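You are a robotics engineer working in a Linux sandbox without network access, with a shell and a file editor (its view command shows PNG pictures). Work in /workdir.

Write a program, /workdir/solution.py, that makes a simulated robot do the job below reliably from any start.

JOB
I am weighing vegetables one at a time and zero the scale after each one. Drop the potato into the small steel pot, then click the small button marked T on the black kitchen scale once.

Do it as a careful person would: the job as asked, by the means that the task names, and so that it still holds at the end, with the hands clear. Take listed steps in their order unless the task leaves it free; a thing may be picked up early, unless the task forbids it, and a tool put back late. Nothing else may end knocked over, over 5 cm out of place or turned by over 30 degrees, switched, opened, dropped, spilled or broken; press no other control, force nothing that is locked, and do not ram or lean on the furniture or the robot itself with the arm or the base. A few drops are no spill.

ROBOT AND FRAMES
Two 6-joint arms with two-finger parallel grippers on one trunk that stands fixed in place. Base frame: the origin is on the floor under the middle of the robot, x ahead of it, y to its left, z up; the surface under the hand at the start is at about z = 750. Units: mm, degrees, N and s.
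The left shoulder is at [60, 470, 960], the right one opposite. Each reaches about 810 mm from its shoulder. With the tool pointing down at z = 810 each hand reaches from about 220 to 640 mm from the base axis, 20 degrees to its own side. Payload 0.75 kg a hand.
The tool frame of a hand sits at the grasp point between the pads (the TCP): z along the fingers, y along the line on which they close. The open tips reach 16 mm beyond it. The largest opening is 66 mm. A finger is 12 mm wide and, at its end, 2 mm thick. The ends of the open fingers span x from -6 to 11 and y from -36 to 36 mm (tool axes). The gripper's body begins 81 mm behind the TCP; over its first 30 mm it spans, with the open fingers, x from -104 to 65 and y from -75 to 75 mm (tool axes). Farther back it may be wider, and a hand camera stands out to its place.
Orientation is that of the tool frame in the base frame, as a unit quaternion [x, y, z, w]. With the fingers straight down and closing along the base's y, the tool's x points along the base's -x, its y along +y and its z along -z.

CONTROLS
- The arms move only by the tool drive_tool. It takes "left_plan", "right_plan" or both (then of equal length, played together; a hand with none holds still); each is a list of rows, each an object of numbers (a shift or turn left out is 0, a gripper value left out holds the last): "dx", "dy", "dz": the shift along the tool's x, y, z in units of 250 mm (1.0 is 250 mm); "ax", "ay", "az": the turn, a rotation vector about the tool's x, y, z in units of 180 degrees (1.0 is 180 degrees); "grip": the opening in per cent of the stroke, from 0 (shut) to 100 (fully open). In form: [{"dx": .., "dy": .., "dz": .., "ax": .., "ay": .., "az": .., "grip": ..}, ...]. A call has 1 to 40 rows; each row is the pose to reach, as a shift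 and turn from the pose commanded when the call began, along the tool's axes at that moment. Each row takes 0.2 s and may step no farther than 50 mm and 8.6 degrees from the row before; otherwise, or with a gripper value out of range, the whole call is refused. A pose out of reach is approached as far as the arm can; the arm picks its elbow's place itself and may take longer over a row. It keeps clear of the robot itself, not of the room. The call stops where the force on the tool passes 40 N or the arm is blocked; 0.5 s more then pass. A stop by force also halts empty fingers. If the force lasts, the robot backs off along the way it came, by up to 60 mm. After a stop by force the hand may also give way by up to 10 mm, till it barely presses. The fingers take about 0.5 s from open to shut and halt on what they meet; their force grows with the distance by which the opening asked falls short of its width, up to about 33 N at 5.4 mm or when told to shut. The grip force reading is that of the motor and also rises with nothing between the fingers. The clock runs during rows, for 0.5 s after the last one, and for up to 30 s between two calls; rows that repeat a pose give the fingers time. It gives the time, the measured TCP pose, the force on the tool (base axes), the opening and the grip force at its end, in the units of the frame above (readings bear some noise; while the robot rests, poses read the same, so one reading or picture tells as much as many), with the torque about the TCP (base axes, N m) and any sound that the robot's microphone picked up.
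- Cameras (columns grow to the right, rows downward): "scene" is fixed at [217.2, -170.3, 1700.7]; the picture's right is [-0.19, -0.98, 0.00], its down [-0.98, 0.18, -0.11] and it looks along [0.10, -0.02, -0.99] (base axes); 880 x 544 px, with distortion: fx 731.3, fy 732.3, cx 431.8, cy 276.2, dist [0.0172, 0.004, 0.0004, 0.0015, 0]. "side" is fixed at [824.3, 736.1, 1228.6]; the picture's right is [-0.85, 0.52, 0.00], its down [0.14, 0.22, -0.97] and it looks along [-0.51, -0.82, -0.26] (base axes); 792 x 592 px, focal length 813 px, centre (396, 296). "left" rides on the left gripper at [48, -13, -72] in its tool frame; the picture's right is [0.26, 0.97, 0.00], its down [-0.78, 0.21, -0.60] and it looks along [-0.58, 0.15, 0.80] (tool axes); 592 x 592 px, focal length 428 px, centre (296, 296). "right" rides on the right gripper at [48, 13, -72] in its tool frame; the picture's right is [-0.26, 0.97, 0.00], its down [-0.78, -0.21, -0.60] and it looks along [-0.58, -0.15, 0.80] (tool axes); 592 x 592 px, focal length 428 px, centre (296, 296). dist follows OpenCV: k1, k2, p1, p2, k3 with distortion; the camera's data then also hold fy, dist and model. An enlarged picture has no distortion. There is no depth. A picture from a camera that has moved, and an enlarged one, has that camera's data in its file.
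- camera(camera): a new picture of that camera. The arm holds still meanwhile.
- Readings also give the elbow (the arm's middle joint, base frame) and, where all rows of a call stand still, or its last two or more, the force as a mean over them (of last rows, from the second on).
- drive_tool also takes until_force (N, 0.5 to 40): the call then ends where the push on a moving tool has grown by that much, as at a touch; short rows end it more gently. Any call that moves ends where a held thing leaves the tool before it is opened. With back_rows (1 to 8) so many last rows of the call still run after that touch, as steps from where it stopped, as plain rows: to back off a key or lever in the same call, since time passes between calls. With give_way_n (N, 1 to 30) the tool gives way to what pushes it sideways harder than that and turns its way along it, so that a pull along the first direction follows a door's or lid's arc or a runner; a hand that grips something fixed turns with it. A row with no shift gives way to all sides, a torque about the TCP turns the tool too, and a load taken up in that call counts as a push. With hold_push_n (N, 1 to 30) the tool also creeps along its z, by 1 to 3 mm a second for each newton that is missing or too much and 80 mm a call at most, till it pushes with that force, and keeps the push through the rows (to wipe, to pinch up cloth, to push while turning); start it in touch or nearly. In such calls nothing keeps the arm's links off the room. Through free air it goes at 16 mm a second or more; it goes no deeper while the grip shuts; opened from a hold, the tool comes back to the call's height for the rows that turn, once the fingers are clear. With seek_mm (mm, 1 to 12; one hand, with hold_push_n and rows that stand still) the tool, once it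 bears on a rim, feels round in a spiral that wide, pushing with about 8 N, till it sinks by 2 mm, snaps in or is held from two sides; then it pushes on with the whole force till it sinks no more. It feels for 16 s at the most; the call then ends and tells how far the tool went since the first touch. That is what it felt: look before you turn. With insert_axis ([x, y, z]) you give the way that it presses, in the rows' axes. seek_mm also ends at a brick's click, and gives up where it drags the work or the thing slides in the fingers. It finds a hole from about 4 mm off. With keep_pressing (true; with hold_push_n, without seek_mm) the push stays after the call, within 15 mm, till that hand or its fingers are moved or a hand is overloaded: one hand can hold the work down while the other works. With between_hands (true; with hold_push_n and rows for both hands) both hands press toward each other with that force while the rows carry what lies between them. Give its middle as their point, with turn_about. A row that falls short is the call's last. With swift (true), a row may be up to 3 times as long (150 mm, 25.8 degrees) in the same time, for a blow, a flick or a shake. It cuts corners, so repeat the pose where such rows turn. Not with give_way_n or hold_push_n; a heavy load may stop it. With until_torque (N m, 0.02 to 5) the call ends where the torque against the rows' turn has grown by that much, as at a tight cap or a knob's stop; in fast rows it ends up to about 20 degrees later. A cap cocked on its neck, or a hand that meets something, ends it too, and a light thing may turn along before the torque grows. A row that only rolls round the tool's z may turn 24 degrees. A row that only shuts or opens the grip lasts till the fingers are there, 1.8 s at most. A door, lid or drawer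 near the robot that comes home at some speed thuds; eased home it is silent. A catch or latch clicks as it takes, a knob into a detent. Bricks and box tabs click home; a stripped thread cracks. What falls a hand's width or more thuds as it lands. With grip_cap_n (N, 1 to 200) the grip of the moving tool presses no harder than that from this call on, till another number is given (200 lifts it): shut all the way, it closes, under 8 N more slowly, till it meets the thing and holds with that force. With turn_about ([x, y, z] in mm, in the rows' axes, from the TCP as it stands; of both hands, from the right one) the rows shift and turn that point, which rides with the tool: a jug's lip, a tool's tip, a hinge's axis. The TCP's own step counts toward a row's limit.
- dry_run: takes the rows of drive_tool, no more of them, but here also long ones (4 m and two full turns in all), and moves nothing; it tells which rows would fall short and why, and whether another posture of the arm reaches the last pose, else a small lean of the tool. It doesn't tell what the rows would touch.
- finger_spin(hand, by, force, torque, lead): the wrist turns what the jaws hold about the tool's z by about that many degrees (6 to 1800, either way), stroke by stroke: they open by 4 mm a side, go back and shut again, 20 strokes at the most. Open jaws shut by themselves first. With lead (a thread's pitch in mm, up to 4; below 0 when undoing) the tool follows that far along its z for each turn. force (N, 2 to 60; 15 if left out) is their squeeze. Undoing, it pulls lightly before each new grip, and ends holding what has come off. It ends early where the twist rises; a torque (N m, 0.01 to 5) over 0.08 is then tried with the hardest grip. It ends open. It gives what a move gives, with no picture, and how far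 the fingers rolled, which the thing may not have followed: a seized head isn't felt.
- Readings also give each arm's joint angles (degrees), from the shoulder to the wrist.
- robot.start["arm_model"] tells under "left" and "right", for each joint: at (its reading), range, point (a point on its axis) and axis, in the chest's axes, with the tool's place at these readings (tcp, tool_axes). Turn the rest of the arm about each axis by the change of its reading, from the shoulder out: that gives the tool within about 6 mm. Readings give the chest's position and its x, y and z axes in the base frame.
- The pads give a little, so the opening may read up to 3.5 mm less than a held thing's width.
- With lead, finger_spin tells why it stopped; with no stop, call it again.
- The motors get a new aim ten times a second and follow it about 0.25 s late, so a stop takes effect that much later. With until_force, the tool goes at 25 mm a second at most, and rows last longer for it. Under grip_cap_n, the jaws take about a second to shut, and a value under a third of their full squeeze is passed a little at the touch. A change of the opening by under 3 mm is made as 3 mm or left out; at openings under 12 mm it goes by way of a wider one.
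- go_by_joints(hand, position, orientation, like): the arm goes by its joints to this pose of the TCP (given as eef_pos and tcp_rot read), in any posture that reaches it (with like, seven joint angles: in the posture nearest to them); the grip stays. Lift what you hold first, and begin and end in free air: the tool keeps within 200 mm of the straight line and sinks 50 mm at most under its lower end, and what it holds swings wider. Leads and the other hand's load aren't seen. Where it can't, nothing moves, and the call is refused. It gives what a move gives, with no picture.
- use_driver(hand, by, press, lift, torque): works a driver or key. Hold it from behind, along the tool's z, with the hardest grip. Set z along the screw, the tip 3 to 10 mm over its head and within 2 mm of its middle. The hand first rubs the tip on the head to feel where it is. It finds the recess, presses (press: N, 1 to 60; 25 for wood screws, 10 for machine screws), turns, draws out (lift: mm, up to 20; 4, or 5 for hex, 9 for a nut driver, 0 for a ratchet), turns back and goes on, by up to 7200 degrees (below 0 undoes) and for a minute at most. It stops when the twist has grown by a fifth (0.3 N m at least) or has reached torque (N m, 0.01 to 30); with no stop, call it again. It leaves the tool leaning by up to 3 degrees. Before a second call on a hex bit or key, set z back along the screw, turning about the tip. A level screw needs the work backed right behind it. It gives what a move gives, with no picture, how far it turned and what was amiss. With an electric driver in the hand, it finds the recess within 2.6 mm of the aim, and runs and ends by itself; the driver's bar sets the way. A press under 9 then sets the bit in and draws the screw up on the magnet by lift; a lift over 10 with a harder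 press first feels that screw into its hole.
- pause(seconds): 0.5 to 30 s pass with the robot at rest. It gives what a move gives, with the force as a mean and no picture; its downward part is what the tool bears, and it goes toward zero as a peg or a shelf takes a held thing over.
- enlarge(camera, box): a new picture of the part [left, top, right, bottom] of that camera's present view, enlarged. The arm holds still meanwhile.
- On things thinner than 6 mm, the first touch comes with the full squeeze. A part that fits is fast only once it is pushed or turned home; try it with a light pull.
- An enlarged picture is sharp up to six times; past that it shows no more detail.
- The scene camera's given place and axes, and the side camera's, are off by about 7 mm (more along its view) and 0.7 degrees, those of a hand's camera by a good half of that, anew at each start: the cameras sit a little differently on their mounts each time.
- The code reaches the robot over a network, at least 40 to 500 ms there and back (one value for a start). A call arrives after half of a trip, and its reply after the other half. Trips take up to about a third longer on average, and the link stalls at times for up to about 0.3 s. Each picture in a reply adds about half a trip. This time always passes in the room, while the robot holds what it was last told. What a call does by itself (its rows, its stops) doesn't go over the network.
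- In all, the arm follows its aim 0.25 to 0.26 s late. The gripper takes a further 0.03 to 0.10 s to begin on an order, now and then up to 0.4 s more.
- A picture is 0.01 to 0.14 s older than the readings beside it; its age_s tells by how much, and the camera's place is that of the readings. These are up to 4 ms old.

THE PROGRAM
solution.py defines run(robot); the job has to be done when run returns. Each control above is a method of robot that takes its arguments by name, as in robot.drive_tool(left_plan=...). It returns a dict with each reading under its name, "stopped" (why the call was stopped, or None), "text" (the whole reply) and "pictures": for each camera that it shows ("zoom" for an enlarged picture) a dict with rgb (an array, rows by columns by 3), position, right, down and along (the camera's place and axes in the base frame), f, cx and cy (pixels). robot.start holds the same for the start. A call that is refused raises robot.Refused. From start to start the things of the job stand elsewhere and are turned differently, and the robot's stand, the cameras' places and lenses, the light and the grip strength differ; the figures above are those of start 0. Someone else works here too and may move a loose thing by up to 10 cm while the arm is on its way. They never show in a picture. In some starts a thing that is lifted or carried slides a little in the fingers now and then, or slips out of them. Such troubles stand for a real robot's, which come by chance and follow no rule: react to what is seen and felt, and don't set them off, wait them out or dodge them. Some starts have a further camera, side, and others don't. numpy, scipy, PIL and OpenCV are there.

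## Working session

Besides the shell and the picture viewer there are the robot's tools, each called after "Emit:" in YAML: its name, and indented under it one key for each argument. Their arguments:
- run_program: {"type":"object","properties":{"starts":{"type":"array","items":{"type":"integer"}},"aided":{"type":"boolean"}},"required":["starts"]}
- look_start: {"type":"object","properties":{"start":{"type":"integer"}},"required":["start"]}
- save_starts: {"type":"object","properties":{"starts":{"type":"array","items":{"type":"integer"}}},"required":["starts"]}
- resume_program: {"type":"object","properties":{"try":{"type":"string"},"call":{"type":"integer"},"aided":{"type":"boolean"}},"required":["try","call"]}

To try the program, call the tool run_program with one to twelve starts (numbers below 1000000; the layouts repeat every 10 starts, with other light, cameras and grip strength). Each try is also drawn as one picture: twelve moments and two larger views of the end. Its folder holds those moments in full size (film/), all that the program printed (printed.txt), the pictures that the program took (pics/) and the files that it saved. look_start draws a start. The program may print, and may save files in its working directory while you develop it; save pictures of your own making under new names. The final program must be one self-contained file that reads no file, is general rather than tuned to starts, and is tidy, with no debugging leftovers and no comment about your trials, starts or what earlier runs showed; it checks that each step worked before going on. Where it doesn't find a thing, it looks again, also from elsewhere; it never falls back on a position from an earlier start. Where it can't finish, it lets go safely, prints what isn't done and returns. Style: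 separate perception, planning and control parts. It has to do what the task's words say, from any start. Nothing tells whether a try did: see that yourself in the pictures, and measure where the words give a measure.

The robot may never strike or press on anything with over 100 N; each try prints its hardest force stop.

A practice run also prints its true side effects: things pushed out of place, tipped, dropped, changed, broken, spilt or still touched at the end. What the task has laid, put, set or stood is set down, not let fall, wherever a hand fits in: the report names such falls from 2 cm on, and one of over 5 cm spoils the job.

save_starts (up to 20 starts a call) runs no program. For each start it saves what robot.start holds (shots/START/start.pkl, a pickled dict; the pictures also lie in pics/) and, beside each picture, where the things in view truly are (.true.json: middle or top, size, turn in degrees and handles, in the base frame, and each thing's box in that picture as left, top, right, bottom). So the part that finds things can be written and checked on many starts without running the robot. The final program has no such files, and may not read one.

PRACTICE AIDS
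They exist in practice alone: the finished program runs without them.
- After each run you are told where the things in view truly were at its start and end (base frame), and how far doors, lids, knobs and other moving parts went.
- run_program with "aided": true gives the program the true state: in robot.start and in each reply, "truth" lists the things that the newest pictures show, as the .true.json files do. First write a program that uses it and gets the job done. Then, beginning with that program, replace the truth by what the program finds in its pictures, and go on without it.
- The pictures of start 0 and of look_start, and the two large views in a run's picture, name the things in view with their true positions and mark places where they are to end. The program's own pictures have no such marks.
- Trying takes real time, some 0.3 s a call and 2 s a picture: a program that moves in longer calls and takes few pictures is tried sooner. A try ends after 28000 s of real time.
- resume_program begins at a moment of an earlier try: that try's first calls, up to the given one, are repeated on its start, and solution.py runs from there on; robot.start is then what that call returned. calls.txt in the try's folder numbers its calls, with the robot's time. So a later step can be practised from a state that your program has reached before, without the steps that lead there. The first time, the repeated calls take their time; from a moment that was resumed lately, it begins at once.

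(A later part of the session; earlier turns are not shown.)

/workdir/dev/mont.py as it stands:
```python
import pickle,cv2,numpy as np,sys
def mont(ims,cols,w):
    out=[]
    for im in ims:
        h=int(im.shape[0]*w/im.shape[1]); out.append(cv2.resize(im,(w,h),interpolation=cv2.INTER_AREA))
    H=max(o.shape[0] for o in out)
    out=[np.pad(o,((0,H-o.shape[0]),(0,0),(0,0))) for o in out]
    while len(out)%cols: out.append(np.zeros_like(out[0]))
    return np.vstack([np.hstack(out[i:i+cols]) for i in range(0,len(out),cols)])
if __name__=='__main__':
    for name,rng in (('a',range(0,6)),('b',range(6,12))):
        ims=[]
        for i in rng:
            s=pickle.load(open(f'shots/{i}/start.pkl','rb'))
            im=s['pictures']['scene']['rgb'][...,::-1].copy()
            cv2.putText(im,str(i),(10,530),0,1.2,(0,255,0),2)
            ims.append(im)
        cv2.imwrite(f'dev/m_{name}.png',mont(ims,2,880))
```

```bash
cd /workdir; cat dev/p3_control.py dev/p4_job.py
```

```text
# ======================================================================================
# Control: moving an arm and taking pictures
# ======================================================================================

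# A joint starts to move only once its aim leads it by this much, because of friction.
JOINT_PLAY = np.array([0.12, 0.9, 0.45, 0.08, 0.23, 0.2])
RESTING_LEAD = np.array([0.0, 0.45, 0.0, 0.0, 0.0, 0.0])
ROW_SHIFT, ROW_TURN, CALL_ROWS = 25.0, 4.5, 32
GENTLE_ROW_SHIFT = 10.0
GRIP_FORCE = 20.0


class Arm:
    """One arm: its readings, its moves with the joints' play made up for, and its camera."""

    def __init__(self, robot, hand):
        self.robot, self.hand = robot, hand
        self.model = ArmModel(robot.start, hand)
        self.readings = robot.start
        self.lead = RESTING_LEAD
        self.camera_shift, self.camera_trust = np.zeros(3), 0.35

    @property
    def pose(self):
        return Pose(np.array(self.readings[f"{self.hand}_eef_pos"]),
                    Rotation.from_quat(self.readings[f"{self.hand}_tcp_rot"]).as_matrix())

    @property
    def joints(self):
        read = np.array(self.readings[f"{self.hand}_joint angles"])[self.model.moving]
        solved = self.model.solve(self.pose, read)
        return read if solved is None else solved

    @property
    def opening(self):
        return self.readings[f"{self.hand}_opening"]

    def hulls(self):
        """Convex bodies that hold the hand and the arm's links."""
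        cube = lattice(*[(-1, 1)] * 3).reshape(-1, 3)
        boxes = [self.pose.place((low + high) / 2 + cube * ((high - low) / 2 + 8))
                 for low, high in np.array(HAND_BOXES)]
        fingers = [self.pose.place(finger_points(side, self.opening, (0, 56, 90))) for side in (-1, 1)]
        knots = [self.pose.backed(WRIST_BACK).position, self.readings[f"{self.hand}_elbow"], self.model.shoulder]
        return boxes + fingers + [np.vstack([first + 40 * cube, second + 40 * cube])
                                  for first, second in zip(knots, knots[1:])]

    def look(self):
        """The hand camera's view, placed by the fingers whenever they show better than before."""
        view = View(self.robot.camera(camera=self.hand)["pictures"][self.hand])
        if self.opening > FULL_OPENING - 1 and self.camera_trust < 0.95:
            shift, trust = find_camera_shift(view, self.pose)
            if trust > self.camera_trust:
                self.camera_shift, self.camera_trust = shift, trust
        return without_fingers(view.moved(self.pose.rotation @ self.camera_shift), self.pose, self.opening)

    def set_opening(self, opening):
        """Open or shut the jaws, with a grip that is firm but not full."""
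        if abs(self.opening - opening) > 2.5:
            rows = [{"grip": float(min(100 * opening / FULL_OPENING, 100))}] * 3
            self.readings = self.robot.drive_tool(**{f"{self.hand}_plan": rows}, grip_cap_n=GRIP_FORCE)

    def follow(self, way):
        """Drive along (pose, rough joints) pairs, a row for each; False if it was stopped."""
        first = joints = self.joints
        aim, lead, rows = self.model.forward(joints + self.lead)[0], self.lead, []
        travel = np.zeros(6)
        for pose, rough in way:
            following = self.model.solve(pose, rough)
            if following is None:
                raise Setback(f"the {self.hand} arm's way leaves its reach")
            lead = np.clip(lead + np.clip(6 * (following - joints), -JOINT_PLAY, JOINT_PLAY), -JOINT_PLAY, JOINT_PLAY)
            joints, travel = following, np.maximum(travel, np.abs(following - first))
            target = self.model.forward(joints + lead)[0]
            twist = turn_between(aim.rotation, target.rotation) @ aim.rotation
            values = np.r_[aim.local(target.position) / 250, twist / 180]
            rows.append(dict(zip(("dx", "dy", "dz", "ax", "ay", "az"), map(float, values))))

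        self.readings = self.robot.drive_tool(**{f"{self.hand}_plan": rows + rows[-1:]})
        if self.readings["stopped"]:
            self.lead = RESTING_LEAD
            return False
        sliding = (np.abs(lead) >= JOINT_PLAY) & (np.abs(self.joints - first) > 0.1)
        self.lead = np.where(sliding, lead, np.clip(lead + joints - self.joints, -JOINT_PLAY, JOINT_PLAY))
        return True

    def move(self, goal, row_shift=ROW_SHIFT, tolerance=8.0):
        """Go straight to a pose, with up to two corrections to come within tolerance."""
        for _ in range(3):
            rows = np.inf
            while rows > CALL_ROWS:
                rows = self.rows_to(goal, row_shift)
                shares = np.linspace(0, 1, rows + 1)[1:CALL_ROWS + 1]
                if not self.follow(self.model.line(self.joints, goal, shares)):
                    raise Setback(f"the {self.hand} arm was stopped on its way")
            if np.linalg.norm(self.pose.position - goal.position) < tolerance:
                return
        if np.linalg.norm(self.pose.position - goal.position) > tolerance + 8:
            raise Setback(f"the {self.hand} arm did not get to its goal")

    def rows_to(self, goal, row_shift):
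        turns = [pose.rotation for pose, _ in self.model.line(self.joints, goal, np.linspace(0, 1, 9))]
        turning = 8 * max(np.linalg.norm(turn_between(*pair)) for pair in zip(turns, turns[1:]))
        distance = np.linalg.norm(goal.position - self.pose.position)
        return int(np.ceil(max(distance / row_shift, turning / ROW_TURN, 2)))

    def tap(self, depth):
        """Aim depth straight down and come back at once; the soft joints bound the push.

        Tells whether a click was heard.
        """
        start, joints = self.pose, self.joints
        depths = np.r_[np.linspace(0, depth, int(depth / 4) + 1)[1:], depth, depth / 2, 0, -8]
        self.follow((start.shifted(-down * UP), joints) for down in depths)
        return "click" in str(self.readings.get("heard", ""))


# ======================================================================================
# The job
# ======================================================================================

ATTEMPTS = 14
SAME_PLACE = 15.0
HELD_WIDTHS = (30.0, 62.0)
PRESS_CLEARANCE = 12.0
PRESS_OVERTRAVELS = (7.0, 12.0, 17.0, 24.0)

# Where a hand waits, clear of the scene camera's view, and where it looks from, as (x, y, z, yaw).
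PARKING = {"left": (330, 380, 1050, -35), "right": (330, -380, 1050, 35)}
LOOKOUTS = (("right", (380, -170, 1060, 0)), ("right", (280, -130, 1070, 30)),
            ("left", (300, 120, 1050, -20)), ("right", PARKING["right"]),
            ("right", (450, -300, 1030, 100)), ("left", (480, 220, 1030, -110)),
            ("right", (300, -200, 1070, -50)))


def upright(x, y, z, yaw):
    return Pose(np.array([x, y, z], float), turn(yaw * UP) @ FINGERS_DOWN)


class Job:
    def __init__(self, robot):
        self.robot = robot
        self.arms = {hand: Arm(robot, hand) for hand in ("left", "right")}
        self.world = World()
        self.pot_from_above = None
        self.sighting, self.leeway = None, SAME_PLACE
        self.grasp = None
        self.presses = 0
        self.dropped = self.clicked = False

    # ---- getting about ---------------------------------------------------------------

    def withdraw(self, arm):
        """Draw the hand back along its fingers till it is above the pot."""
        if arm.pose.position[2] < HOVER_Z - 12:
            arm.move(hover_over(arm.pose), 1.5 * GENTLE_ROW_SHIFT)

    def travel(self, arm, goal):
        self.withdraw(arm)
        if np.linalg.norm(arm.pose.position - goal.position) > 12 or not lined_up(arm.pose, goal):
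            for stop in plan_route(self.world, arm.model, arm.joints, goal):
                arm.move(stop)

    def park(self, arm):
        self.travel(arm, upright(*PARKING[arm.hand]))
        if not self.holds(arm):
            arm.set_opening(FULL_OPENING)

    def close_in(self, arm, plan, look, distances):
        """Near a planned pose by stages, looking and planning anew at each; gives that pose."""
        def planned():
            goal, _ = plan()
            if goal is None:
                raise Setback(f"the {arm.hand} hand has no room or reach for its next step")
            return goal

        goal, stage = planned(), 0
        for _ in range(len(distances) + 7):
            if stage == 0:
                self.travel(arm, hover_over(goal))
            else:
                arm.move(goal.backed(distances[stage - 1]), GENTLE_ROW_SHIFT, tolerance=4.0)
            look(stage)
            goal = planned()
            stage = stage + 1 if lined_up(arm.pose, goal) else 0
            if stage > len(distances):
                return goal
        raise Setback(f"the {arm.hand} hand could not line up with its goal")

    # ---- keeping track of things -----------------------------------------------------

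    def scene_view(self):
        view = View(self.robot.camera(camera="scene")["pictures"]["scene"])
        for arm in self.arms.values():
            for hull in arm.hulls():
                view = view.without_hull(hull)
        return view

    def survey(self):
        """Stand back and find everything anew; what the scene camera misses, the hands look for."""
        for arm in self.arms.values():
            self.park(arm)
        want_potato = not self.dropped and not any(map(self.holds, self.arms.values()))
        found = World()

        def complete():
            potato_known = found.potato is not None or found.potato_in_pot or not want_potato
            return potato_known and found.pot is not None and (found.scale is not None or self.clicked)

        recognise(self.scene_view(), found, want_potato)
        self.pot_from_above = found.pot
        if found.mill is None:
            found.mill = self.world.mill
        for count, (hand, place) in enumerate(LOOKOUTS):
            if complete() and (found.mill is not None or count > 1):
                break
            arm = self.arms[hand]
            self.travel(arm, upright(*place))
            recognise(arm.look(), found, want_potato)
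            self.park(arm)
        if not complete():
            raise Setback("the potato, the pot or the scale is nowhere to be seen")

        self.world = found
        if self.sighting is not None and found.potato and gap(self.sighting, found.potato.position) < 50:
            self.world.shift(self.sighting - found.potato.position)
        self.sighting = None

    def track_pot(self, view):
        """Update the pot from a view if it shows there; tells whether it does."""
        pot = find_pot(view, self.world.pot, 130)
        if pot is not None:
            self.world.pot = pot
        return pot is not None

    def check_pot_from_above(self):
        """Watch the pot with the scene camera, for when the hand's own camera can't see it."""
        if self.pot_from_above is not None:
            pot = find_pot_from_afar(self.scene_view(), self.pot_from_above, 130)
            if pot is not None and gap(pot, self.pot_from_above) > SAME_PLACE:
                raise Setback("the pot has been moved")

    # ---- the potato ------------------------------------------------------------------

    def holds(self, arm):
        return self.grasp is not None and HELD_WIDTHS[0] < arm.opening < HELD_WIDTHS[1]

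    def check_hold(self, arm):
        if not self.holds(arm):
            self.grasp = None
            raise Setback("the potato is not in the fingers")

    def track_potato(self, view, leeway):
        """Update the potato from a view. A small offset is the cameras' error and shifts everything;
        a large one may be the potato's own move, which only a new survey can tell."""
        seen = find_potato(view, self.world.resting_z)
        if seen is None:
            raise Setback("the potato is not under the hand")
        if gap(seen.position, self.world.potato.position) > leeway:
            self.sighting, self.leeway = seen.position, self.leeway + 10
            raise Setback("the potato is off its expected place")
        self.world.shift(seen.position - self.world.potato.position)
        resting = self.world.resting_z(seen.position)
        height = np.clip(seen.position[2], resting - 3, resting + 4)
        self.world.potato = Pose(np.r_[seen.position[:2], height], seen.rotation)

    def pick_up(self, arm):
        def look(stage):
            view = arm.look()
            self.track_potato(view, self.leeway if stage == 0 else SAME_PLACE)
            if stage < 3 and not self.track_pot(view):
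                self.check_pot_from_above()

        grasp = self.close_in(arm, lambda: plan_grasp(self.world, arm.model, arm.pose), look, (75, 34, 0))
        if np.linalg.norm(arm.pose.position - grasp.position) > 5:
            arm.move(grasp, GENTLE_ROW_SHIFT, tolerance=4.0)
        self.grasp, self.leeway = arm.pose, SAME_PLACE
        arm.set_opening(0)
        if not self.holds(arm):
            arm.set_opening(FULL_OPENING)
            self.grasp = None
            raise Setback("the fingers missed the potato")
        self.withdraw(arm)
        self.check_hold(arm)

    def set_down(self, arm):
        """Put the held potato back on the table, within the right hand's reach."""
        goal, _ = plan_set_down(self.world, arm.model, arm.pose, self.grasp, self.arms["right"].model.shoulder)
        goal = goal or self.grasp
        self.travel(arm, hover_over(goal))
        self.check_hold(arm)
        arm.move(goal.backed(20), GENTLE_ROW_SHIFT)
        arm.move(goal, GENTLE_ROW_SHIFT / 2, tolerance=5.0)
        arm.set_opening(FULL_OPENING)
        self.grasp = None
        self.withdraw(arm)

    def drop_in_pot(self, arm):
        def opening():
            return float(np.clip(arm.opening + 8, 56, FULL_OPENING))

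        def look(_):
            self.check_hold(arm)
            if not self.track_pot(arm.look()):
                raise Setback("the pot is not under the hand")

        goal = self.close_in(arm, lambda: plan_release(self.world, arm.model, arm.pose, opening()), look, (72,))
        arm.move(goal, GENTLE_ROW_SHIFT, tolerance=6.0)
        self.check_hold(arm)
        arm.set_opening(opening())
        self.grasp = None
        self.withdraw(arm)
        arm.set_opening(FULL_OPENING)
        view = arm.look()
        if not (self.track_pot(view) and shows_potato_in_pot(view, self.world.pot)):
            raise Setback("the potato does not show in the pot")
        self.dropped = True

    def fetching_arm(self):
        """The right arm, which also reaches the pot, unless the left one has a far better grasp."""
        costs = {hand: plan_grasp(self.world, arm.model, arm.pose)[1] for hand, arm in self.arms.items()}
        if min(costs.values()) == np.inf:
            raise Setback("neither hand has room to grasp the potato")
        return self.arms["right" if costs["right"] < costs["left"] + 8 else "left"]

    def bring_potato(self):
        self.survey()
        if self.world.potato_in_pot:
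            self.dropped = True
            return
        arm = next(filter(self.holds, self.arms.values()), None)
        if arm is None:
            arm = self.fetching_arm()
            self.pick_up(arm)
        if arm.hand == "left":
            self.set_down(arm)
        else:
            self.drop_in_pot(arm)

    # ---- the button ------------------------------------------------------------------

    def track_scale(self, view, span, yaw_span):
        """Update the scale and the pot from a view; tells whether each of them shows."""
        pot = find_pot(view, self.world.pot, 130)
        view = view.without_hull(pot_hull(self.world.pot if pot is None else pot))
        scale = find_scale(view, self.world.scale, span, yaw_span)
        if scale is not None:
            self.world.shift(scale.place(BUTTON_TOP) - self.world.scale.place(BUTTON_TOP))
            self.world.scale = scale
        if pot is not None:
            self.world.pot = pot
        return scale is not None, pot is not None

    def read_display(self, arm):
        """Whether the display shows zero, read from over the button or from aside; None if unreadable."""
        for yaw in (None, 35, 85):
            if yaw is not None:
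                self.travel(arm, upright(*self.world.scale.place([-110, -50, 190]), self.world.scale.yaw + yaw))
            view = arm.look()
            if self.track_scale(view, 30, 6)[0]:
                zero = display_reads_zero(view.without_hull(pot_hull(self.world.pot)), self.world.scale)
                if zero is not None:
                    return zero
        return None

    def click_button(self):
        arm = self.arms["right"]

        def look(stage):
            button_shows, pot_shows = self.track_scale(arm.look(), *((110, 24) if stage == 0 else (15, 3)))
            if not button_shows:
                raise Setback("the T button is not under the hand")
            if not pot_shows:
                self.check_pot_from_above()
            if stage == 1:
                arm.set_opening(0)

        goal = self.close_in(arm, lambda: plan_press(self.world, arm.model, arm.pose, PRESS_CLEARANCE), look, (62, 28))
        arm.move(goal, GENTLE_ROW_SHIFT, tolerance=2.5)
        depth = arm.pose.position[2] - goal.position[2] + PRESS_CLEARANCE + PRESS_OVERTRAVELS[self.presses]
        self.presses += 1
        self.clicked = arm.tap(depth)
        self.withdraw(arm)
        arm.set_opening(FULL_OPENING)
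        zero = self.read_display(arm)
        if self.clicked and zero is False:
            print("The T button clicked, but the display does not show zero.")
        self.clicked = self.clicked or zero is True
        if not self.clicked:
            raise Setback("the T button did not click")

    # ---- the whole -------------------------------------------------------------------

    def work(self):
        for _ in range(ATTEMPTS):
            try:
                if self.dropped:
                    self.survey()
                else:
                    self.bring_potato()
                if self.dropped:
                    self.click_button()
            except (Setback, self.robot.Refused) as setback:
                print(f"Looking again: {setback}.")
            if self.clicked or self.presses == len(PRESS_OVERTRAVELS):
                return

    def finish(self):
        """Set down what is still held and clear the hands away."""
        for arm in self.arms.values():
            for step in (self.set_down, self.park) if self.holds(arm) else (self.park,):
                try:
                    step(arm)
                except (Setback, self.robot.Refused) as setback:
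                    print(f"While clearing away: {setback}.")


def run(robot):
    job = Job(robot)
    job.work()
    job.finish()
    if not job.dropped:
        print("Not done: the potato is not in the pot, so the T button was left alone.")
    elif not job.clicked:
        print("Not done: the potato is in the pot, but the T button is not clicked.")
    else:
        print("Done: the potato is in the pot and the T button was clicked once.")
```

```bash
cd /workdir; sed -n 300,325p dev/p1_perception.py; cat dev/rec.py; cat dev/build.sh; cat dev/hv.py; cat dev/ev_pot.py; cat dev/show.py; cat dev/ev_scene.py; cat dev/ev_plan.py
```

```text
    for reach in (8, 5, 3):
        steps = np.arange(-reach, reach + 0.1, 0.25)
        probes = pixels_for(shift)[:, None] + steps[:, None] * normals[:, None]
        profile = sample_pixels(light, probes)
        rise = profile[:, 4:] - profile[:, :-4]
        edges = probes[np.arange(len(points)), rise.argmax(axis=1) + 2]
        marked = rise.max(axis=1) > 0.05

        def misses(trial):
            return np.r_[((pixels_for(trial) - edges) * normals).sum(axis=1) * marked, trial / 6]

        fit = least_squares(misses, shift, loss="soft_l1")
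        shift = fit.x
    return shift, float(np.mean(marked & (np.abs(fit.fun[:-3]) < 1.2)))


def without_fingers(view, tool, opening):
    for side in (-1, 1):
        view = view.without_hull(tool.place(finger_points(side, opening, (-1, 56, 62, 75))))
    return view


# ---- flat outlines: the pot's rim and the scale's top --------------------------------

def match_outline(view, outline, centre, span, yaws, cell, count):


# ---- development recorder
import pickle as _pk, time as _tm, traceback as _tb
_run = run
class _Rec:
    def __init__(s, r):
        s.r = r; s.start = r.start; s.Refused = r.Refused; s.log = [("start", {}, r.start)]
    def __getattr__(s, n):
        def f(**kw):
            rep = getattr(s.r, n)(**kw)
            keep = {k: v for k, v in rep.items() if k != "text"}
            s.log.append((n, kw, keep))
            if n == "drive_tool":
                h = "left" if "left_plan" in kw else "right"
                print(f"  [{len(s.log)-1}] t={rep['time_s']} {h} rows={len(kw[h+'_plan'])} pos={rep[h+'_eef_pos']} F={rep[h+'_wrist_force']} open={rep[h+'_opening']} heard={rep.get('heard')} stop={rep['stopped']}")
            else:
                print(f"  [{len(s.log)-1}] {n} {kw}")
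            return rep
        return f
def _wrap(name, show):
    g = globals()[name]
    def f(*a, **k):
        t = _tm.process_time(); r = g(*a, **k); print(f"    {name}: {show(r)} ({_tm.process_time()-t:.1f}s)"); return r
    globals()[name] = f
def _sp(p):
    if p is None: return None
    if isinstance(p, Pose): return f"{np.round(p.position,1)} yaw {p.yaw:.1f}"
    return np.round(p, 1)
def _st(r):
    p, c = r
    return None if p is None else f"{np.round(p.position,1)} yaw {(p.yaw+360)%360-180:.0f} lean {lean_of(p.rotation):.0f} roll {np.degrees(np.arcsin(p.rotation[2,1])):.0f} cost {c:.1f}"
for _n in ("find_pot", "find_scale", "find_scale_case", "find_potato", "find_mill"): _wrap(_n, _sp)
for _n in ("plan_grasp", "plan_release", "plan_press", "plan_set_down"): _wrap(_n, _st)
for _n in ("shows_potato_in_pot", "display_reads_zero"): _wrap(_n, str)
_wrap("find_camera_shift", lambda r: (np.round(r[0], 1), round(r[1], 2)))
_wrap("plan_route", len)
_mv = Arm.move
def _move(s, goal, *a, **k):
    _mv(s, goal, *a, **k); print("    err", np.round(s.pose.position - goal.position, 1), np.round(turn_between(goal.rotation, s.pose.rotation), 1))
Arm.move = _move
def run(robot):
    r = _Rec(robot)
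    import builtins, io, contextlib
    buf = io.StringIO()
    try:
        with contextlib.redirect_stdout(buf): _run(r)
    except Exception: _tb.print_exc(); raise
    finally:
        _pk.dump(r.log, open("rec.pkl", "wb")); open("log.txt", "w").write(buf.getvalue())
        print("\n".join(l[:150] for l in buf.getvalue().splitlines() if not l.startswith(" ") or "stop=st" in l))
#!/bin/bash
cd /workdir
cat dev/p1_perception.py dev/p2_planning.py dev/p3_control.py dev/p4_job.py > dev/prog.py
cp dev/prog.py solution.py
[ "$1" = dev ] && cat dev/rec.py >> solution.py
python -c "import sys; sys.path.insert(0,'/workdir'); sys.dont_write_bytecode=True; import solution" && wc -l solution.py
import sys, pickle, numpy as np, cv2
sys.path.insert(0,'/workdir/dev'); sys.dont_write_bytecode=True
from prog import *
import prog
from mont import mont
np.set_printoptions(precision=1,suppress=True,linewidth=200)
def replay(run):
    """yield (k, hand, view, pose) with Arm.look's logic"""
    log=pickle.load(open(f'/workdir/{run}/rec.pkl','rb'))
    class R:
        start=log[0][2]
        def camera(s,camera): return s.rep
    r=R(); arms={h:Arm(r,h) for h in ('left','right')}
    for k,(n,kw,rep) in enumerate(log):
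        if n=='drive_tool': arms['left' if 'left_plan' in kw else 'right'].readings=rep
        if n=='camera':
            r.rep=rep; h=kw['camera']
            if h in arms: yield k,h,arms[h].look(),arms[h]
            else:
                v=View(rep['pictures'][h])
                for a in arms.values():
                    for hull in a.hulls(): v=v.without_hull(hull)
                yield k,h,v,arms
from hv import *
ims=[]
for a in sys.argv[1:]:
    run,ks,near=a.split(':'); ks=list(map(int,ks.split(','))); near=np.array(eval(near),float)
    for k,h,view,arm in replay('runs/'+run):
        if k>max(ks): break
        if k not in ks: continue
        view=view.without(potato_colour(view))
        log=pickle.load(open(f'runs/{run}/rec.pkl','rb'))
        im=np.ascontiguousarray(log[k][2]['pictures'][h]['rgb']).copy(); im[view.clear==0]//=2
        print(run,k)
        for j,guess in enumerate(match_outline(view, RIM_OUTLINE, near, 130, [0.0], 1.5, 4)):
            p = fit_outline(view, RIM_OUTLINE, guess, 5.0)
            ring=p.place(circle(0,70.5,48)); ring=ring[view.sees(ring)]
            print('  ',guess.position,p.position,'%.2f %.2f'%support(view, LIP_OUTLINE, p), len(ring) and ('red %.2f grey %.0f'%(np.median(view.sample(view.redness,ring)),np.median(view.sample(view.grey,ring)))))
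            if j==0:
                for q in view.project(p.place(RIM_OUTLINE[:,:3])): cv2.circle(im,tuple(np.round(q).astype(int)),2,(255,0,0),-1)
        ims.append(im)
cv2.imwrite('/workdir/dev/v.png',mont(ims,3,440)[...,::-1])
import sys, pickle, numpy as np, cv2
sys.path.insert(0,'/workdir/dev'); sys.dont_write_bytecode=True
from mont import mont
ims=[]
for a in sys.argv[1:]:
    if a.startswith('runs'): log=pickle.load(open(a+'/rec.pkl','rb')); continue
    im=np.ascontiguousarray(list(log[int(a)][2]['pictures'].values())[0]['rgb']).copy()
    cv2.putText(im,a,(10,40),0,1.2,(0,255,0),2); ims.append(im)
cv2.imwrite('/workdir/dev/v.png',mont(ims,min(len(ims),3),440)[...,::-1])
import sys,json,pickle,time; sys.path.insert(0,'dev'); sys.dont_write_bytecode=True
from prog import *
np.set_printoptions(precision=1,suppress=True,linewidth=200)
for i in map(int,sys.argv[1:]):
    s=pickle.load(open(f'shots/{i}/start.pkl','rb')); T={}
    for c in s['pictures']:
        for t in json.load(open(f'shots/{i}/pics/000_{c}.true.json'))['things']: T[t['name']]=t
    t0=time.time(); v=View(s['pictures']['scene'])
    for h in ('left','right'):
        class R: start=s
        for hull in Arm(R,h).hulls(): v=v.without_hull(hull)
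    pot=find_pot(v,np.r_[WORK_CENTRE,POT_RIM_Z],WORK_SPAN); t1=time.time()
    sc=find_scale_case(v if pot is None else v.without_hull(pot_hull(pot))); t2=time.time()
    po=find_potato(v,lambda p:772.); mill=find_mill(v)
    print(i,'pot',None if pot is None else (pot-T['small steel pot']['centre']-[0,0,40],np.round(support(v,LIP_OUTLINE,Pose(pot,np.eye(3))),2)*10),'scale',sc and ((sc.position-T['kitchen scale']['centre'])[:2],round(sc.yaw,1)),
      'potato',None if po is None else (po.position-T['potato']['centre'],round((po.yaw-T['potato']['yaw']+90)%180-90)),'mill',None if mill is None else mill-np.array(T['kitchen scale']['centre'][:2])-[210,-40],'t %.1f %.1f'%(t1-t0,t2-t1))
import sys,json,pickle,time; sys.path.insert(0,'dev')
from prog import *
np.set_printoptions(precision=1,suppress=True,linewidth=200)
def st(r):
    p,c=r
    return None if p is None else f"{np.round(p.position,1)} yaw {(p.yaw+360)%360-180:.0f} lean {lean_of(p.rotation):.0f} roll {np.degrees(np.arcsin(p.rotation[2,1])):.0f} cost {c:.1f}"
def world(i):
    s=pickle.load(open(f'shots/{i}/start.pkl','rb')); T={}
    for c in s['pictures']:
        for t in json.load(open(f'shots/{i}/pics/000_{c}.true.json'))['things']: T[t['name']]=t
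    sc=np.r_[T['kitchen scale']['centre'][:2],768.]
    return s,World(Pose(np.array(T['potato']['centre']),turn((T['potato']['yaw']+17)*UP)),False,sc+[18,0,80],Pose(sc,np.eye(3)),sc[:2]+[210,-40],find_trays(View(s['pictures']['scene'])))
if __name__=='__main__':
  for i in range(10):
    s,w=world(i); M={h:ArmModel(s,h) for h in PARKING}
    for h in M:
        t=time.time(); r=plan_grasp(w,M[h],upright(*PARKING[h])); print(i,h,'grasp',st(r),'%.1fs'%(time.time()-t), None if r[0] is None else M[h].posture(r[0]))
    now=r[0] or upright(*PARKING['right'])
    t=time.time(); r=plan_release(w,M['right'],now,56); print('   release',st(r),'%.1fs'%(time.time()-t),M['right'].posture(r[0]))
    t=time.time(); r=plan_press(w,M['right'],r[0],12); print('   press',st(r),'%.1fs'%(time.time()-t),M['right'].posture(r[0]))
  for h,p in LOOKOUTS: print(h,p,M[h].posture(upright(*p)))
```

```bash
cd /workdir; for s in 26 29 5; do echo == $s; grep -v "plan_route\|^    err\|camera_shift" runs/008_start$s/log.txt | cut -c1-200 | head -60; done
```

```text
== 26
  [1] t=3.8 left rows=15 pos=[327.1, 379.8, 1052.0] F=[12.2, -4.2, 3.6] open=65.9 heard=None stop=None
  [2] t=6.4 right rows=9 pos=[328.3, -379.0, 1051.9] F=[12.1, 4.2, 5.8] open=65.9 heard=None stop=None
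  [3] camera {'camera': 'scene'}
    find_pot: [ 424.  -117.6  850.4] (0.1s)
    find_scale_case: [ 399.3 -119.   767.8] yaw -0.2 (0.5s)
    find_mill: [ 619.5 -158.2] (0.0s)
    shows_potato_in_pot: False (0.0s)
    find_potato: [328.   34.3 772. ] yaw 106.7 (0.1s)
    plan_grasp: [329.1  30.7 774. ] yaw -73 lean 0 roll -0 cost 1.1 (0.0s)
    plan_grasp: [326.9  38.  774. ] yaw 107 lean 0 roll 0 cost 1.2 (0.0s)
    plan_grasp: [326.9  38.  774. ] yaw 107 lean 0 roll 0 cost 1.2 (0.0s)
  [4] t=12.5 right rows=19 pos=[329.0, 33.6, 910.9] F=[-16.8, -31.0, -6.0] open=65.9 heard=None stop=None
  [5] t=13.9 right rows=3 pos=[326.4, 39.6, 923.4] F=[-9.1, -18.6, -7.3] open=65.9 heard=None stop=None
  [6] camera {'camera': 'right'}
    find_potato: [344.7  39.9 772. ] yaw 104.6 (0.0s)
Looking again: the potato is off its expected place.
  [7] t=19.3 right rows=19 pos=[328.7, -380.1, 1044.4] F=[10.9, 4.5, 1.9] open=65.9 heard=None stop=None
  [8] camera {'camera': 'scene'}
    find_pot: [ 424.1 -117.6  850.3] (0.1s)
    find_scale_case: [ 399.5 -118.9  767.8] yaw -0.2 (0.5s)
    find_mill: [ 619.7 -158.2] (0.0s)
    shows_potato_in_pot: False (0.0s)
    find_potato: [328.   34.3 772. ] yaw 105.6 (0.1s)
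    plan_grasp: [345.8  36.2 774. ] yaw -74 lean 0 roll -0 cost 1.1 (0.1s)
    plan_grasp: [343.8  43.4 774.4] yaw 106 lean 5 roll -0 cost 1.3 (0.0s)
    plan_grasp: [343.8  43.4 774.4] yaw 106 lean 5 roll -0 cost 1.3 (0.0s)
  [9] t=25.4 right rows=19 pos=[349.7, 28.2, 912.2] F=[-16.3, -28.2, -6.0] open=65.9 heard=None stop=None
  [10] t=26.8 right rows=3 pos=[348.4, 31.5, 914.5] F=[17.3, 26.4, 2.0] open=65.9 heard=None stop=None
  [11] camera {'camera': 'right'}
    find_potato: [345.6  39.  771.9] yaw 102.0 (0.0s)
    find_pot: None (0.0s)
  [12] camera {'camera': 'scene'}
    find_pot: None (0.0s)
    plan_grasp: [344.8  42.6 774.2] yaw 102 lean 5 roll 0 cost 0.1 (0.1s)
  [13] t=30.6 right rows=8 pos=[346.1, 38.5, 856.4] F=[3.6, 6.5, 5.2] open=65.9 heard=None stop=None
  [14] t=32.0 right rows=3 pos=[347.3, 35.0, 846.6] F=[-0.6, 0.2, 3.4] open=65.9 heard=None stop=None
  [15] camera {'camera': 'right'}
    find_potato: [344.4  40.  771.8] yaw -77.9 (0.0s)
    find_pot: None (0.0s)
  [16] camera {'camera': 'scene'}
    find_pot: [ 426.1 -118.3  848. ] (0.0s)
    plan_grasp: [343.7  43.5 774.1] yaw 102 lean 5 roll 0 cost 0.1 (0.0s)
  [17] t=35.2 right rows=5 pos=[343.0, 39.2, 807.4] F=[-13.5, -24.5, 2.4] open=65.9 heard=None stop=None
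  [18] camera {'camera': 'right'}
    find_potato: [344.6  40.2 771.5] yaw 101.7 (0.0s)
    find_pot: None (0.1s)
  [19] camera {'camera': 'scene'}
    find_pot: [ 426.  -118.3  848. ] (0.0s)
    plan_grasp: [343.9  43.8 773.8] yaw 102 lean 5 roll 0 cost 0.1 (0.0s)
  [20] t=38.2 right rows=5 pos=[346.4, 46.1, 777.4] F=[-8.1, -15.6, 3.4] open=65.9 heard=None stop=None
  [21] t=39.7 right rows=3 pos=[344.1, 45.5, 774.7] F=[0.7, 1.5, 3.3] open=65.9 heard=None stop=None
  [22] camera {'camera': 'right'}
    find_potato: [345.5  39.6 770.8] yaw 100.7 (0.0s)
    plan_grasp: [344.9  43.2 773.1] yaw 101 lean 5 roll 0 cost 0.1 (0.0s)
  [23] t=42.5 right rows=3 pos=[342.1, 43.2, 771.3] F=[-3.6, -5.2, 4.4] open=48.4 heard=None stop=None
  [24] t=45.6 right rows=11 pos=[347.2, 30.8, 915.1] F=[-3.0, -5.1, -10.1] open=48.4 heard=None stop=None
    plan_release: [ 441.9 -108.9  828. ] yaw 102 lean 0 roll 0 cost 1.6 (0.2s)
  [25] t=48.2 right rows=8 pos=[442.1, -108.1, 921.1] F=[20.3, 19.9, 0.4] open=48.4 heard=None stop=None
  [26] camera {'camera': 'right'}
    find_pot: [ 439.5 -112.4  847.3] (0.0s)
== 29
  [1] t=3.3 left rows=13 pos=[328.0, 380.9, 1051.6] F=[10.6, -3.9, 2.6] open=66.0 heard=None stop=None
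  [2] t=5.7 right rows=9 pos=[328.7, -381.1, 1052.1] F=[12.0, 6.2, 4.5] open=66.0 heard=None stop=None
  [3] camera {'camera': 'scene'}
    find_pot: [ 433.8 -102.2  849.8] (0.1s)
    find_scale_case: [ 418.2 -102.2  767.7] yaw 0.1 (0.5s)
    find_mill: [ 634.5 -140.5] (0.0s)
    shows_potato_in_pot: False (0.0s)
    find_potato: [293.2  44.2 772. ] yaw -50.0 (0.0s)
    plan_grasp: [296.1  41.8 774. ] yaw -40 lean 0 roll -0 cost 0.7 (0.1s)
    plan_grasp: [295.7  41.3 774. ] yaw -50 lean 0 roll -0 cost 1.3 (0.1s)
    plan_grasp: [295.7  41.3 774. ] yaw -50 lean 0 roll -0 cost 1.3 (0.1s)
  [4] t=11.4 right rows=20 pos=[297.6, 41.6, 913.8] F=[-13.7, -30.6, -6.0] open=66.0 heard=None stop=None
  [5] camera {'camera': 'right'}
    find_potato: [304.   37.  772.2] yaw -51.6 (0.0s)
    find_pot: [ 436.5 -115.3  853.4] (0.0s)
    plan_grasp: [306.3  34.1 774.5] yaw -52 lean 5 roll 1 cost 0.2 (0.1s)
  [6] t=14.1 right rows=8 pos=[301.4, 37.6, 847.6] F=[0.8, 1.0, 4.9] open=66.0 heard=None stop=None
  [7] camera {'camera': 'right'}
    find_potato: [302.3  39.  772.3] yaw -49.7 (0.0s)
    find_pot: [ 435.9 -112.3  855.5] (0.0s)
    plan_grasp: [304.6  36.2 774.6] yaw -50 lean 5 roll 0 cost 0.1 (0.1s)
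  [8] t=16.0 right rows=5 pos=[302.2, 39.6, 810.1] F=[3.0, 7.6, 5.3] open=66.0 heard=None stop=None
  [9] camera {'camera': 'right'}
    find_potato: [301.2  40.3 772.2] yaw -48.1 (0.0s)
    find_pot: None (0.0s)
  [10] camera {'camera': 'scene'}
    find_pot: [ 433.9 -102.2  849.8] (0.0s)
    plan_grasp: [303.6  37.6 774.6] yaw -48 lean 5 roll 0 cost 0.1 (0.1s)
  [11] t=18.1 right rows=5 pos=[301.6, 34.8, 771.2] F=[-6.7, -14.8, 4.9] open=66.0 heard=None stop=None
  [12] t=19.4 right rows=3 pos=[303.8, 39.3, 772.9] F=[-8.1, -13.4, -1.2] open=66.0 heard=None stop=None
  [13] camera {'camera': 'right'}
    find_potato: [301.   41.3 772.7] yaw 133.5 (0.0s)
    plan_grasp: [303.5  38.7 775. ] yaw -47 lean 5 roll 1 cost 0.1 (0.1s)
  [14] t=21.3 right rows=3 pos=[304.7, 40.7, 773.5] F=[1.2, 3.7, -0.3] open=47.5 heard=None stop=None
  [15] t=24.1 right rows=11 pos=[294.8, 46.3, 915.4] F=[-8.2, -21.0, -8.1] open=47.5 heard=None stop=None
    plan_release: [ 437.2 -112.8  835.5] yaw -48 lean 0 roll -0 cost 1.5 (0.3s)
  [16] t=27.0 right rows=10 pos=[435.2, -113.6, 913.3] F=[18.4, 18.8, -0.3] open=47.5 heard=None stop=None
  [17] camera {'camera': 'right'}
    find_pot: [ 439.8 -112.9  847.5] (0.0s)
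    plan_release: [ 442.4 -115.7  819.5] yaw -48 lean 0 roll -0 cost 1.9 (0.5s)
  [18] t=29.4 right rows=4 pos=[443.2, -114.8, 896.5] F=[3.1, 3.0, 5.4] open=47.5 heard=None stop=None
  [19] t=30.6 right rows=3 pos=[443.1, -115.6, 890.6] F=[-1.6, -2.1, 3.3] open=47.5 heard=None stop=None
  [20] camera {'camera': 'right'}
    find_pot: None (0.0s)
Looking again: the pot is not under the hand.
  [21] t=32.0 right rows=3 pos=[441.8, -116.8, 915.7] F=[-2.1, -2.7, -10.5] open=47.5 heard=None stop=None
  [22] t=36.7 right rows=20 pos=[328.4, -380.7, 1053.7] F=[13.4, 5.6, 3.1] open=47.5 heard=None stop=None
  [23] camera {'camera': 'scene'}
    find_pot: [ 433.8 -102.1  849.9] (0.1s)
    find_scale_case: [ 418.2 -102.3  767.7] yaw 0.0 (0.5s)
    find_mill: [ 634.2 -142. ] (0.0s)
    plan_release: [ 437.4 -100.1  828. ] yaw 35 lean 0 roll 0 cost 1.4 (0.2s)
  [24] t=41.4 right rows=15 pos=[437.8, -102.8, 912.4] F=[-18.0, -18.5, -5.3] open=47.5 heard=None stop=None
  [25] t=42.6 right rows=3 pos=[438.5, -99.5, 916.7] F=[-2.1, -3.0, -8.5] open=47.5 heard=None stop=None
  [26] camera {'camera': 'right'}
    find_pot: None (0.0s)
Looking again: the pot is not under the hand.
  [27] t=46.5 right rows=15 pos=[326.5, -381.2, 1054.1] F=[12.5, 5.9, 3.8] open=47.5 heard=None stop=None
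  [28] camera {'camera': 'scene'}
    find_pot: [ 433.8 -102.2  849.8] (0.1s)
== 5
  [1] t=3.5 left rows=14 pos=[327.8, 384.4, 1051.8] F=[11.6, -4.4, 4.3] open=65.9 heard=None stop=None
  [2] t=6.2 right rows=9 pos=[329.5, -379.5, 1051.8] F=[13.5, 5.3, 6.3] open=65.9 heard=None stop=None
  [3] camera {'camera': 'scene'}
    find_pot: [ 480.1 -154.   856.6] (0.1s)
    find_scale_case: [ 462.4 -152.2  768.7] yaw 0.0 (0.5s)
    find_mill: [ 677.1 -194.2] (0.0s)
    shows_potato_in_pot: False (0.0s)
    find_potato: [563.8   5.  772. ] yaw 7.1 (0.0s)
    plan_grasp: [563.1   6.2 778.7] yaw 5 lean 40 roll -10 cost 7.2 (0.1s)
    plan_grasp: [554.8   5.2 781.7] yaw 46 lean 35 roll -15 cost 27.0 (0.2s)
    plan_grasp: [563.1   6.2 778.7] yaw 5 lean 40 roll -10 cost 7.2 (0.1s)
  [4] t=11.9 left rows=17 pos=[450.7, 37.2, 915.6] F=[-10.3, 15.4, 0.7] open=65.9 heard=None stop=None
  [5] camera {'camera': 'left'}
    find_potato: [ 5.801e+02 -5.000e-01  7.717e+02] yaw -15.5 (0.1s)
Looking again: the potato is off its expected place.
  [6] t=17.0 left rows=17 pos=[327.1, 378.2, 1048.0] F=[11.1, -4.3, 1.7] open=65.9 heard=None stop=None
  [7] camera {'camera': 'scene'}
    find_pot: [ 480.1 -154.   856.7] (0.1s)
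    find_scale_case: [ 462.3 -152.3  768.6] yaw 0.0 (0.5s)
    find_mill: [ 676.7 -194.3] (0.0s)
    shows_potato_in_pot: False (0.0s)
    find_potato: [563.8   5.  772. ] yaw 7.0 (0.0s)
    plan_grasp: [ 5.815e+02 -6.000e-01  7.763e+02] yaw -18 lean 40 roll -6 cost 11.0 (0.1s)
    plan_grasp: None (0.6s)
    plan_grasp: [ 5.815e+02 -6.000e-01  7.763e+02] yaw -18 lean 40 roll -6 cost 11.0 (0.1s)
  [8] t=23.3 left rows=16 pos=[480.1, 62.0, 913.7] F=[-8.7, 9.9, 0.3] open=65.9 heard=None stop=None
  [9] camera {'camera': 'left'}
    find_potato: [565.3   3.  771.7] yaw 27.2 (0.1s)
    find_pot: [ 481.4 -148.1  844. ] (0.0s)
    plan_grasp: [564.7   4.3 778.5] yaw 5 lean 40 roll -10 cost 12.4 (0.1s)
  [10] t=26.1 left rows=6 pos=[449.7, 36.1, 919.9] F=[-9.7, 16.2, 0.3] open=65.9 heard=None stop=None
  [11] camera {'camera': 'left'}
    find_potato: [ 5.802e+02 -4.000e-01  7.717e+02] yaw -15.3 (0.1s)
    find_pot: None (0.0s)
  [12] camera {'camera': 'scene'}
    find_pot: [ 480.1 -154.   856.7] (0.0s)
    plan_grasp: [581.8  -0.9 775.7] yaw -22 lean 40 roll -4 cost 6.8 (0.1s)
  [13] t=29.8 left rows=7 pos=[476.6, 59.4, 915.5] F=[10.3, -14.9, -3.5] open=65.9 heard=None stop=None
  [14] camera {'camera': 'left'}
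    find_potato: [565.5   2.8 771.7] yaw 26.7 (0.1s)
    find_pot: [ 485.6 -153.6  840.8] (0.0s)
    plan_grasp: [565.    4.  778.3] yaw 4 lean 40 roll -10 cost 11.6 (0.1s)
  [15] t=32.7 left rows=7 pos=[450.1, 35.9, 924.7] F=[-9.6, 17.3, -0.5] open=65.9 heard=None stop=None
  [16] camera {'camera': 'left'}
    find_potato: [580.1  -0.  771.7] yaw -13.0 (0.1s)
    find_pot: None (0.0s)
  [17] camera {'camera': 'scene'}
    find_pot: [ 480.1 -154.   856.6] (0.0s)
    plan_grasp: [ 5.815e+02 -1.000e-01  7.761e+02] yaw -18 lean 40 roll -6 cost 6.7 (0.1s)
  [18] t=36.1 left rows=6 pos=[477.1, 58.2, 915.0] F=[11.1, -16.6, -2.0] open=65.9 heard=None stop=None
  [19] camera {'camera': 'left'}
    find_potato: [565.3   2.7 771.7] yaw 28.4 (0.1s)
    find_pot: [ 487.5 -156.3  839.1] (0.0s)
    plan_grasp: [564.2   4.2 779.1] yaw 7 lean 40 roll -11 cost 12.0 (0.0s)
  [20] t=39.0 left rows=7 pos=[450.7, 36.7, 925.0] F=[-11.0, 17.2, -0.1] open=65.9 heard=None stop=None
  [21] camera {'camera': 'left'}
    find_potato: [5.805e+02 1.000e-01 7.717e+02] yaw -12.9 (0.1s)
    find_pot: None (0.0s)
  [22] camera {'camera': 'scene'}
    find_pot: [ 480.1 -154.   856.6] (0.0s)
```

```bash
cd /workdir; python dev/show.py runs/008_start5 9 11 3 runs/008_start32 3 runs/008_start29 20 26; grep -n "true\|truly\|potato" runs/008_start5/printed.txt | head -5; ls runs/008_start5
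```

```text
1:Looking again: the potato is off its expected place.
13:Looking again: the potato is off its expected place.
15:Not done: the potato is not in the pot, so the T button was left alone.
calls.txt
film
film.png
log.txt
pics
printed.txt
rec.pkl
solution.py
```

View /workdir/dev/v.png

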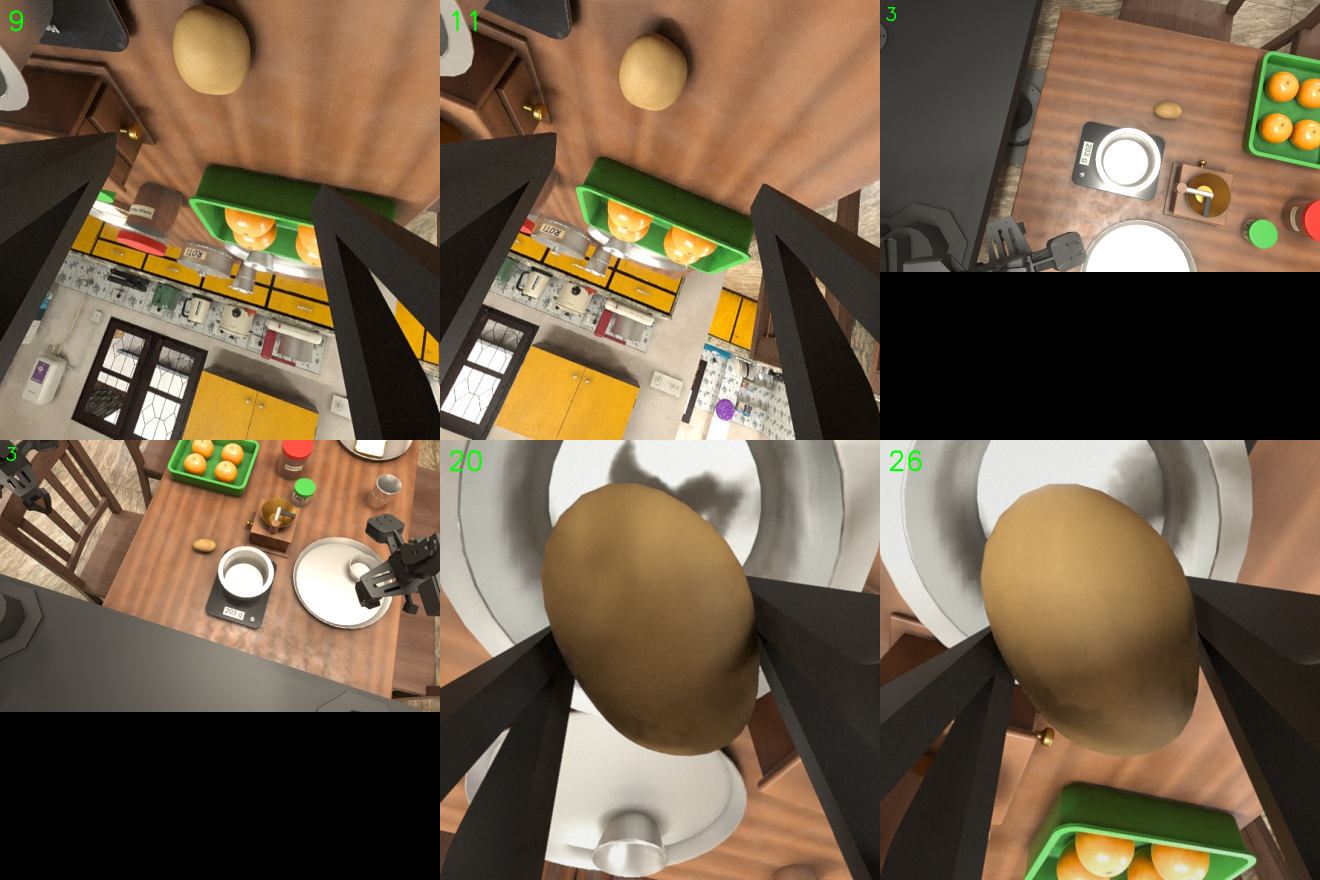

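```bash
cd /workdir; grep -v "plan_route\|^    err\|camera_shift" runs/008_start31/log.txt | cut -c1-150 | grep -B6 "has been moved"; grep -v "plan_route\|^    err\|camera_shift" runs/008_start32/log.txt | cut -c1-150 | head -50;  sed -n 325,342p dev/p1_perception.py
```

```text
  [4] t=12.7 right rows=19 pos=[288.7, 44.2, 913.4] F=[-13.3, -30.0, -5.0] open=66.0 heard=None stop=None
  [5] camera {'camera': 'right'}
    find_potato: [270.9  36.1 772.2] yaw -158.8 (0.0s)
    find_pot: None (0.0s)
  [6] camera {'camera': 'scene'}
    find_pot: [312.  -63.2 848. ] (0.0s)
Looking again: the pot has been moved.
--
  [11] t=27.1 right rows=3 pos=[287.9, 42.8, 920.1] F=[7.9, 15.7, -3.6] open=66.0 heard=None stop=None
  [12] camera {'camera': 'right'}
    find_potato: [270.6  36.3 772.2] yaw 21.6 (0.0s)
    find_pot: None (0.0s)
  [13] camera {'camera': 'scene'}
    find_pot: [311.8 -65.  848. ] (0.0s)
Looking again: the pot has been moved.
  [1] t=3.3 left rows=13 pos=[328.7, 380.7, 1052.1] F=[13.5, -6.2, 4.2] open=66.0 heard=None stop=None
  [2] t=6.1 right rows=10 pos=[329.7, -380.6, 1050.7] F=[12.1, 5.1, 5.4] open=66.0 heard=None stop=None
  [3] camera {'camera': 'scene'}
    find_pot: [ 361.2 -114.4  853. ] (0.1s)
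    find_scale_case: [ 338.  -115.5  767.7] yaw 0.5 (0.5s)
    find_mill: [ 557.4 -153.4] (0.0s)
    shows_potato_in_pot: False (0.0s)
    find_potato: [831.1 180.5 772. ] yaw 54.8 (0.2s)
    plan_grasp: None (0.0s)
    plan_grasp: None (0.0s)
Looking again: neither hand has room to grasp the potato.
  [4] camera {'camera': 'scene'}
    find_pot: [ 361.1 -114.5  853. ] (0.1s)
    find_scale_case: [ 338.1 -115.4  767.7] yaw 0.6 (0.5s)
    find_mill: [ 557.6 -153.2] (0.0s)
    shows_potato_in_pot: False (0.0s)
    find_potato: [834.1 181.8 772.1] yaw 53.7 (0.1s)
    plan_grasp: None (0.0s)
    plan_grasp: None (0.0s)
Looking again: neither hand has room to grasp the potato.
  [5] camera {'camera': 'scene'}
    find_pot: [ 361.2 -114.5  852.8] (0.1s)
    find_scale_case: [ 338.1 -115.5  767.6] yaw 0.5 (0.5s)
    find_mill: [ 557.5 -153.3] (0.0s)
    shows_potato_in_pot: False (0.0s)
    find_potato: [834.6 181.4 772.1] yaw 51.5 (0.1s)
    plan_grasp: None (0.0s)
    plan_grasp: None (0.0s)
Looking again: neither hand has room to grasp the potato.
  [6] camera {'camera': 'scene'}
    find_pot: [ 361.  -114.5  853.3] (0.1s)
    find_scale_case: [ 338.  -115.5  767.7] yaw 0.5 (0.5s)
    find_mill: [ 557.1 -153.3] (0.0s)
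    shows_potato_in_pot: False (0.0s)
    find_potato: [438.1  35.1 771.9] yaw 105.5 (0.1s)
    plan_grasp: [439.   31.9 774.6] yaw -75 lean 10 roll -0 cost 1.3 (0.0s)
    plan_grasp: [435.1  43.3 777.2] yaw 107 lean 15 roll -8 cost 6.9 (0.2s)
    plan_grasp: [435.1  43.3 777.2] yaw 107 lean 15 roll -8 cost 6.9 (0.2s)
  [7] t=15.8 right rows=18 pos=[423.9, 4.4, 914.8] F=[-13.4, -16.6, -1.1] open=66.0 heard=None stop=None
  [8] camera {'camera': 'right'}
    find_potato: [467.4  47.7 772.1] yaw 106.7 (0.0s)
Looking again: the potato is off its expected place.
  [9] t=20.8 right rows=18 pos=[328.0, -382.0, 1044.8] F=[12.2, 4.5, 3.4] open=66.0 heard=None stop=None
  [10] camera {'camera': 'scene'}
    find_pot: [ 388.3 -127.7  852.4] (0.1s)
    find_scale_case: [ 338.1 -115.9  767.6] yaw 0.1 (0.5s)
    find_mill: [ 557.5 -153.3] (0.0s)
    shows_potato_in_pot: False (0.0s)
    find_potato: [438.2  35.2 772. ] yaw 105.3 (0.1s)
    plan_grasp: [468.3  44.5 774.6] yaw -75 lean 10 roll -0 cost 1.3 (0.0s)
def match_outline(view, outline, centre, span, yaws, cell, count):
    """Likely level poses of an outline within span of centre, by the directions of edges."""
    half = int(np.linalg.norm(outline[:, :2], axis=1).max() / cell) + 3
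    reach = int(span / cell)
    axis = cell * np.arange(-reach - half, reach + half + 1)
    plane = centre + lattice(axis, axis, [0.0])[:, :, 0]
    seen = cv2.erode(view.sees(plane).astype(np.float32), np.ones((3, 3)))
    signed = outline[:, 6].any()
    image = view.sample(view.steeliness if signed else view.shade, plane)
    dx, dy = np.gradient(np.atleast_3d(cv2.GaussianBlur(image, (0, 0), 1.0)), axis=(0, 1))
    energy = (dx * dx + dy * dy).sum(axis=2, keepdims=True) + 0.025 ** 2
    if signed:
        field = np.dstack([dx, dy]) / np.sqrt(energy)
    else:
        field = np.dstack([(dx * dx - dy * dy).sum(axis=2), 2 * (dx * dy).sum(axis=2)]) / energy
    field = (field * seen[..., None]).astype(np.float32)

    scores = []
```

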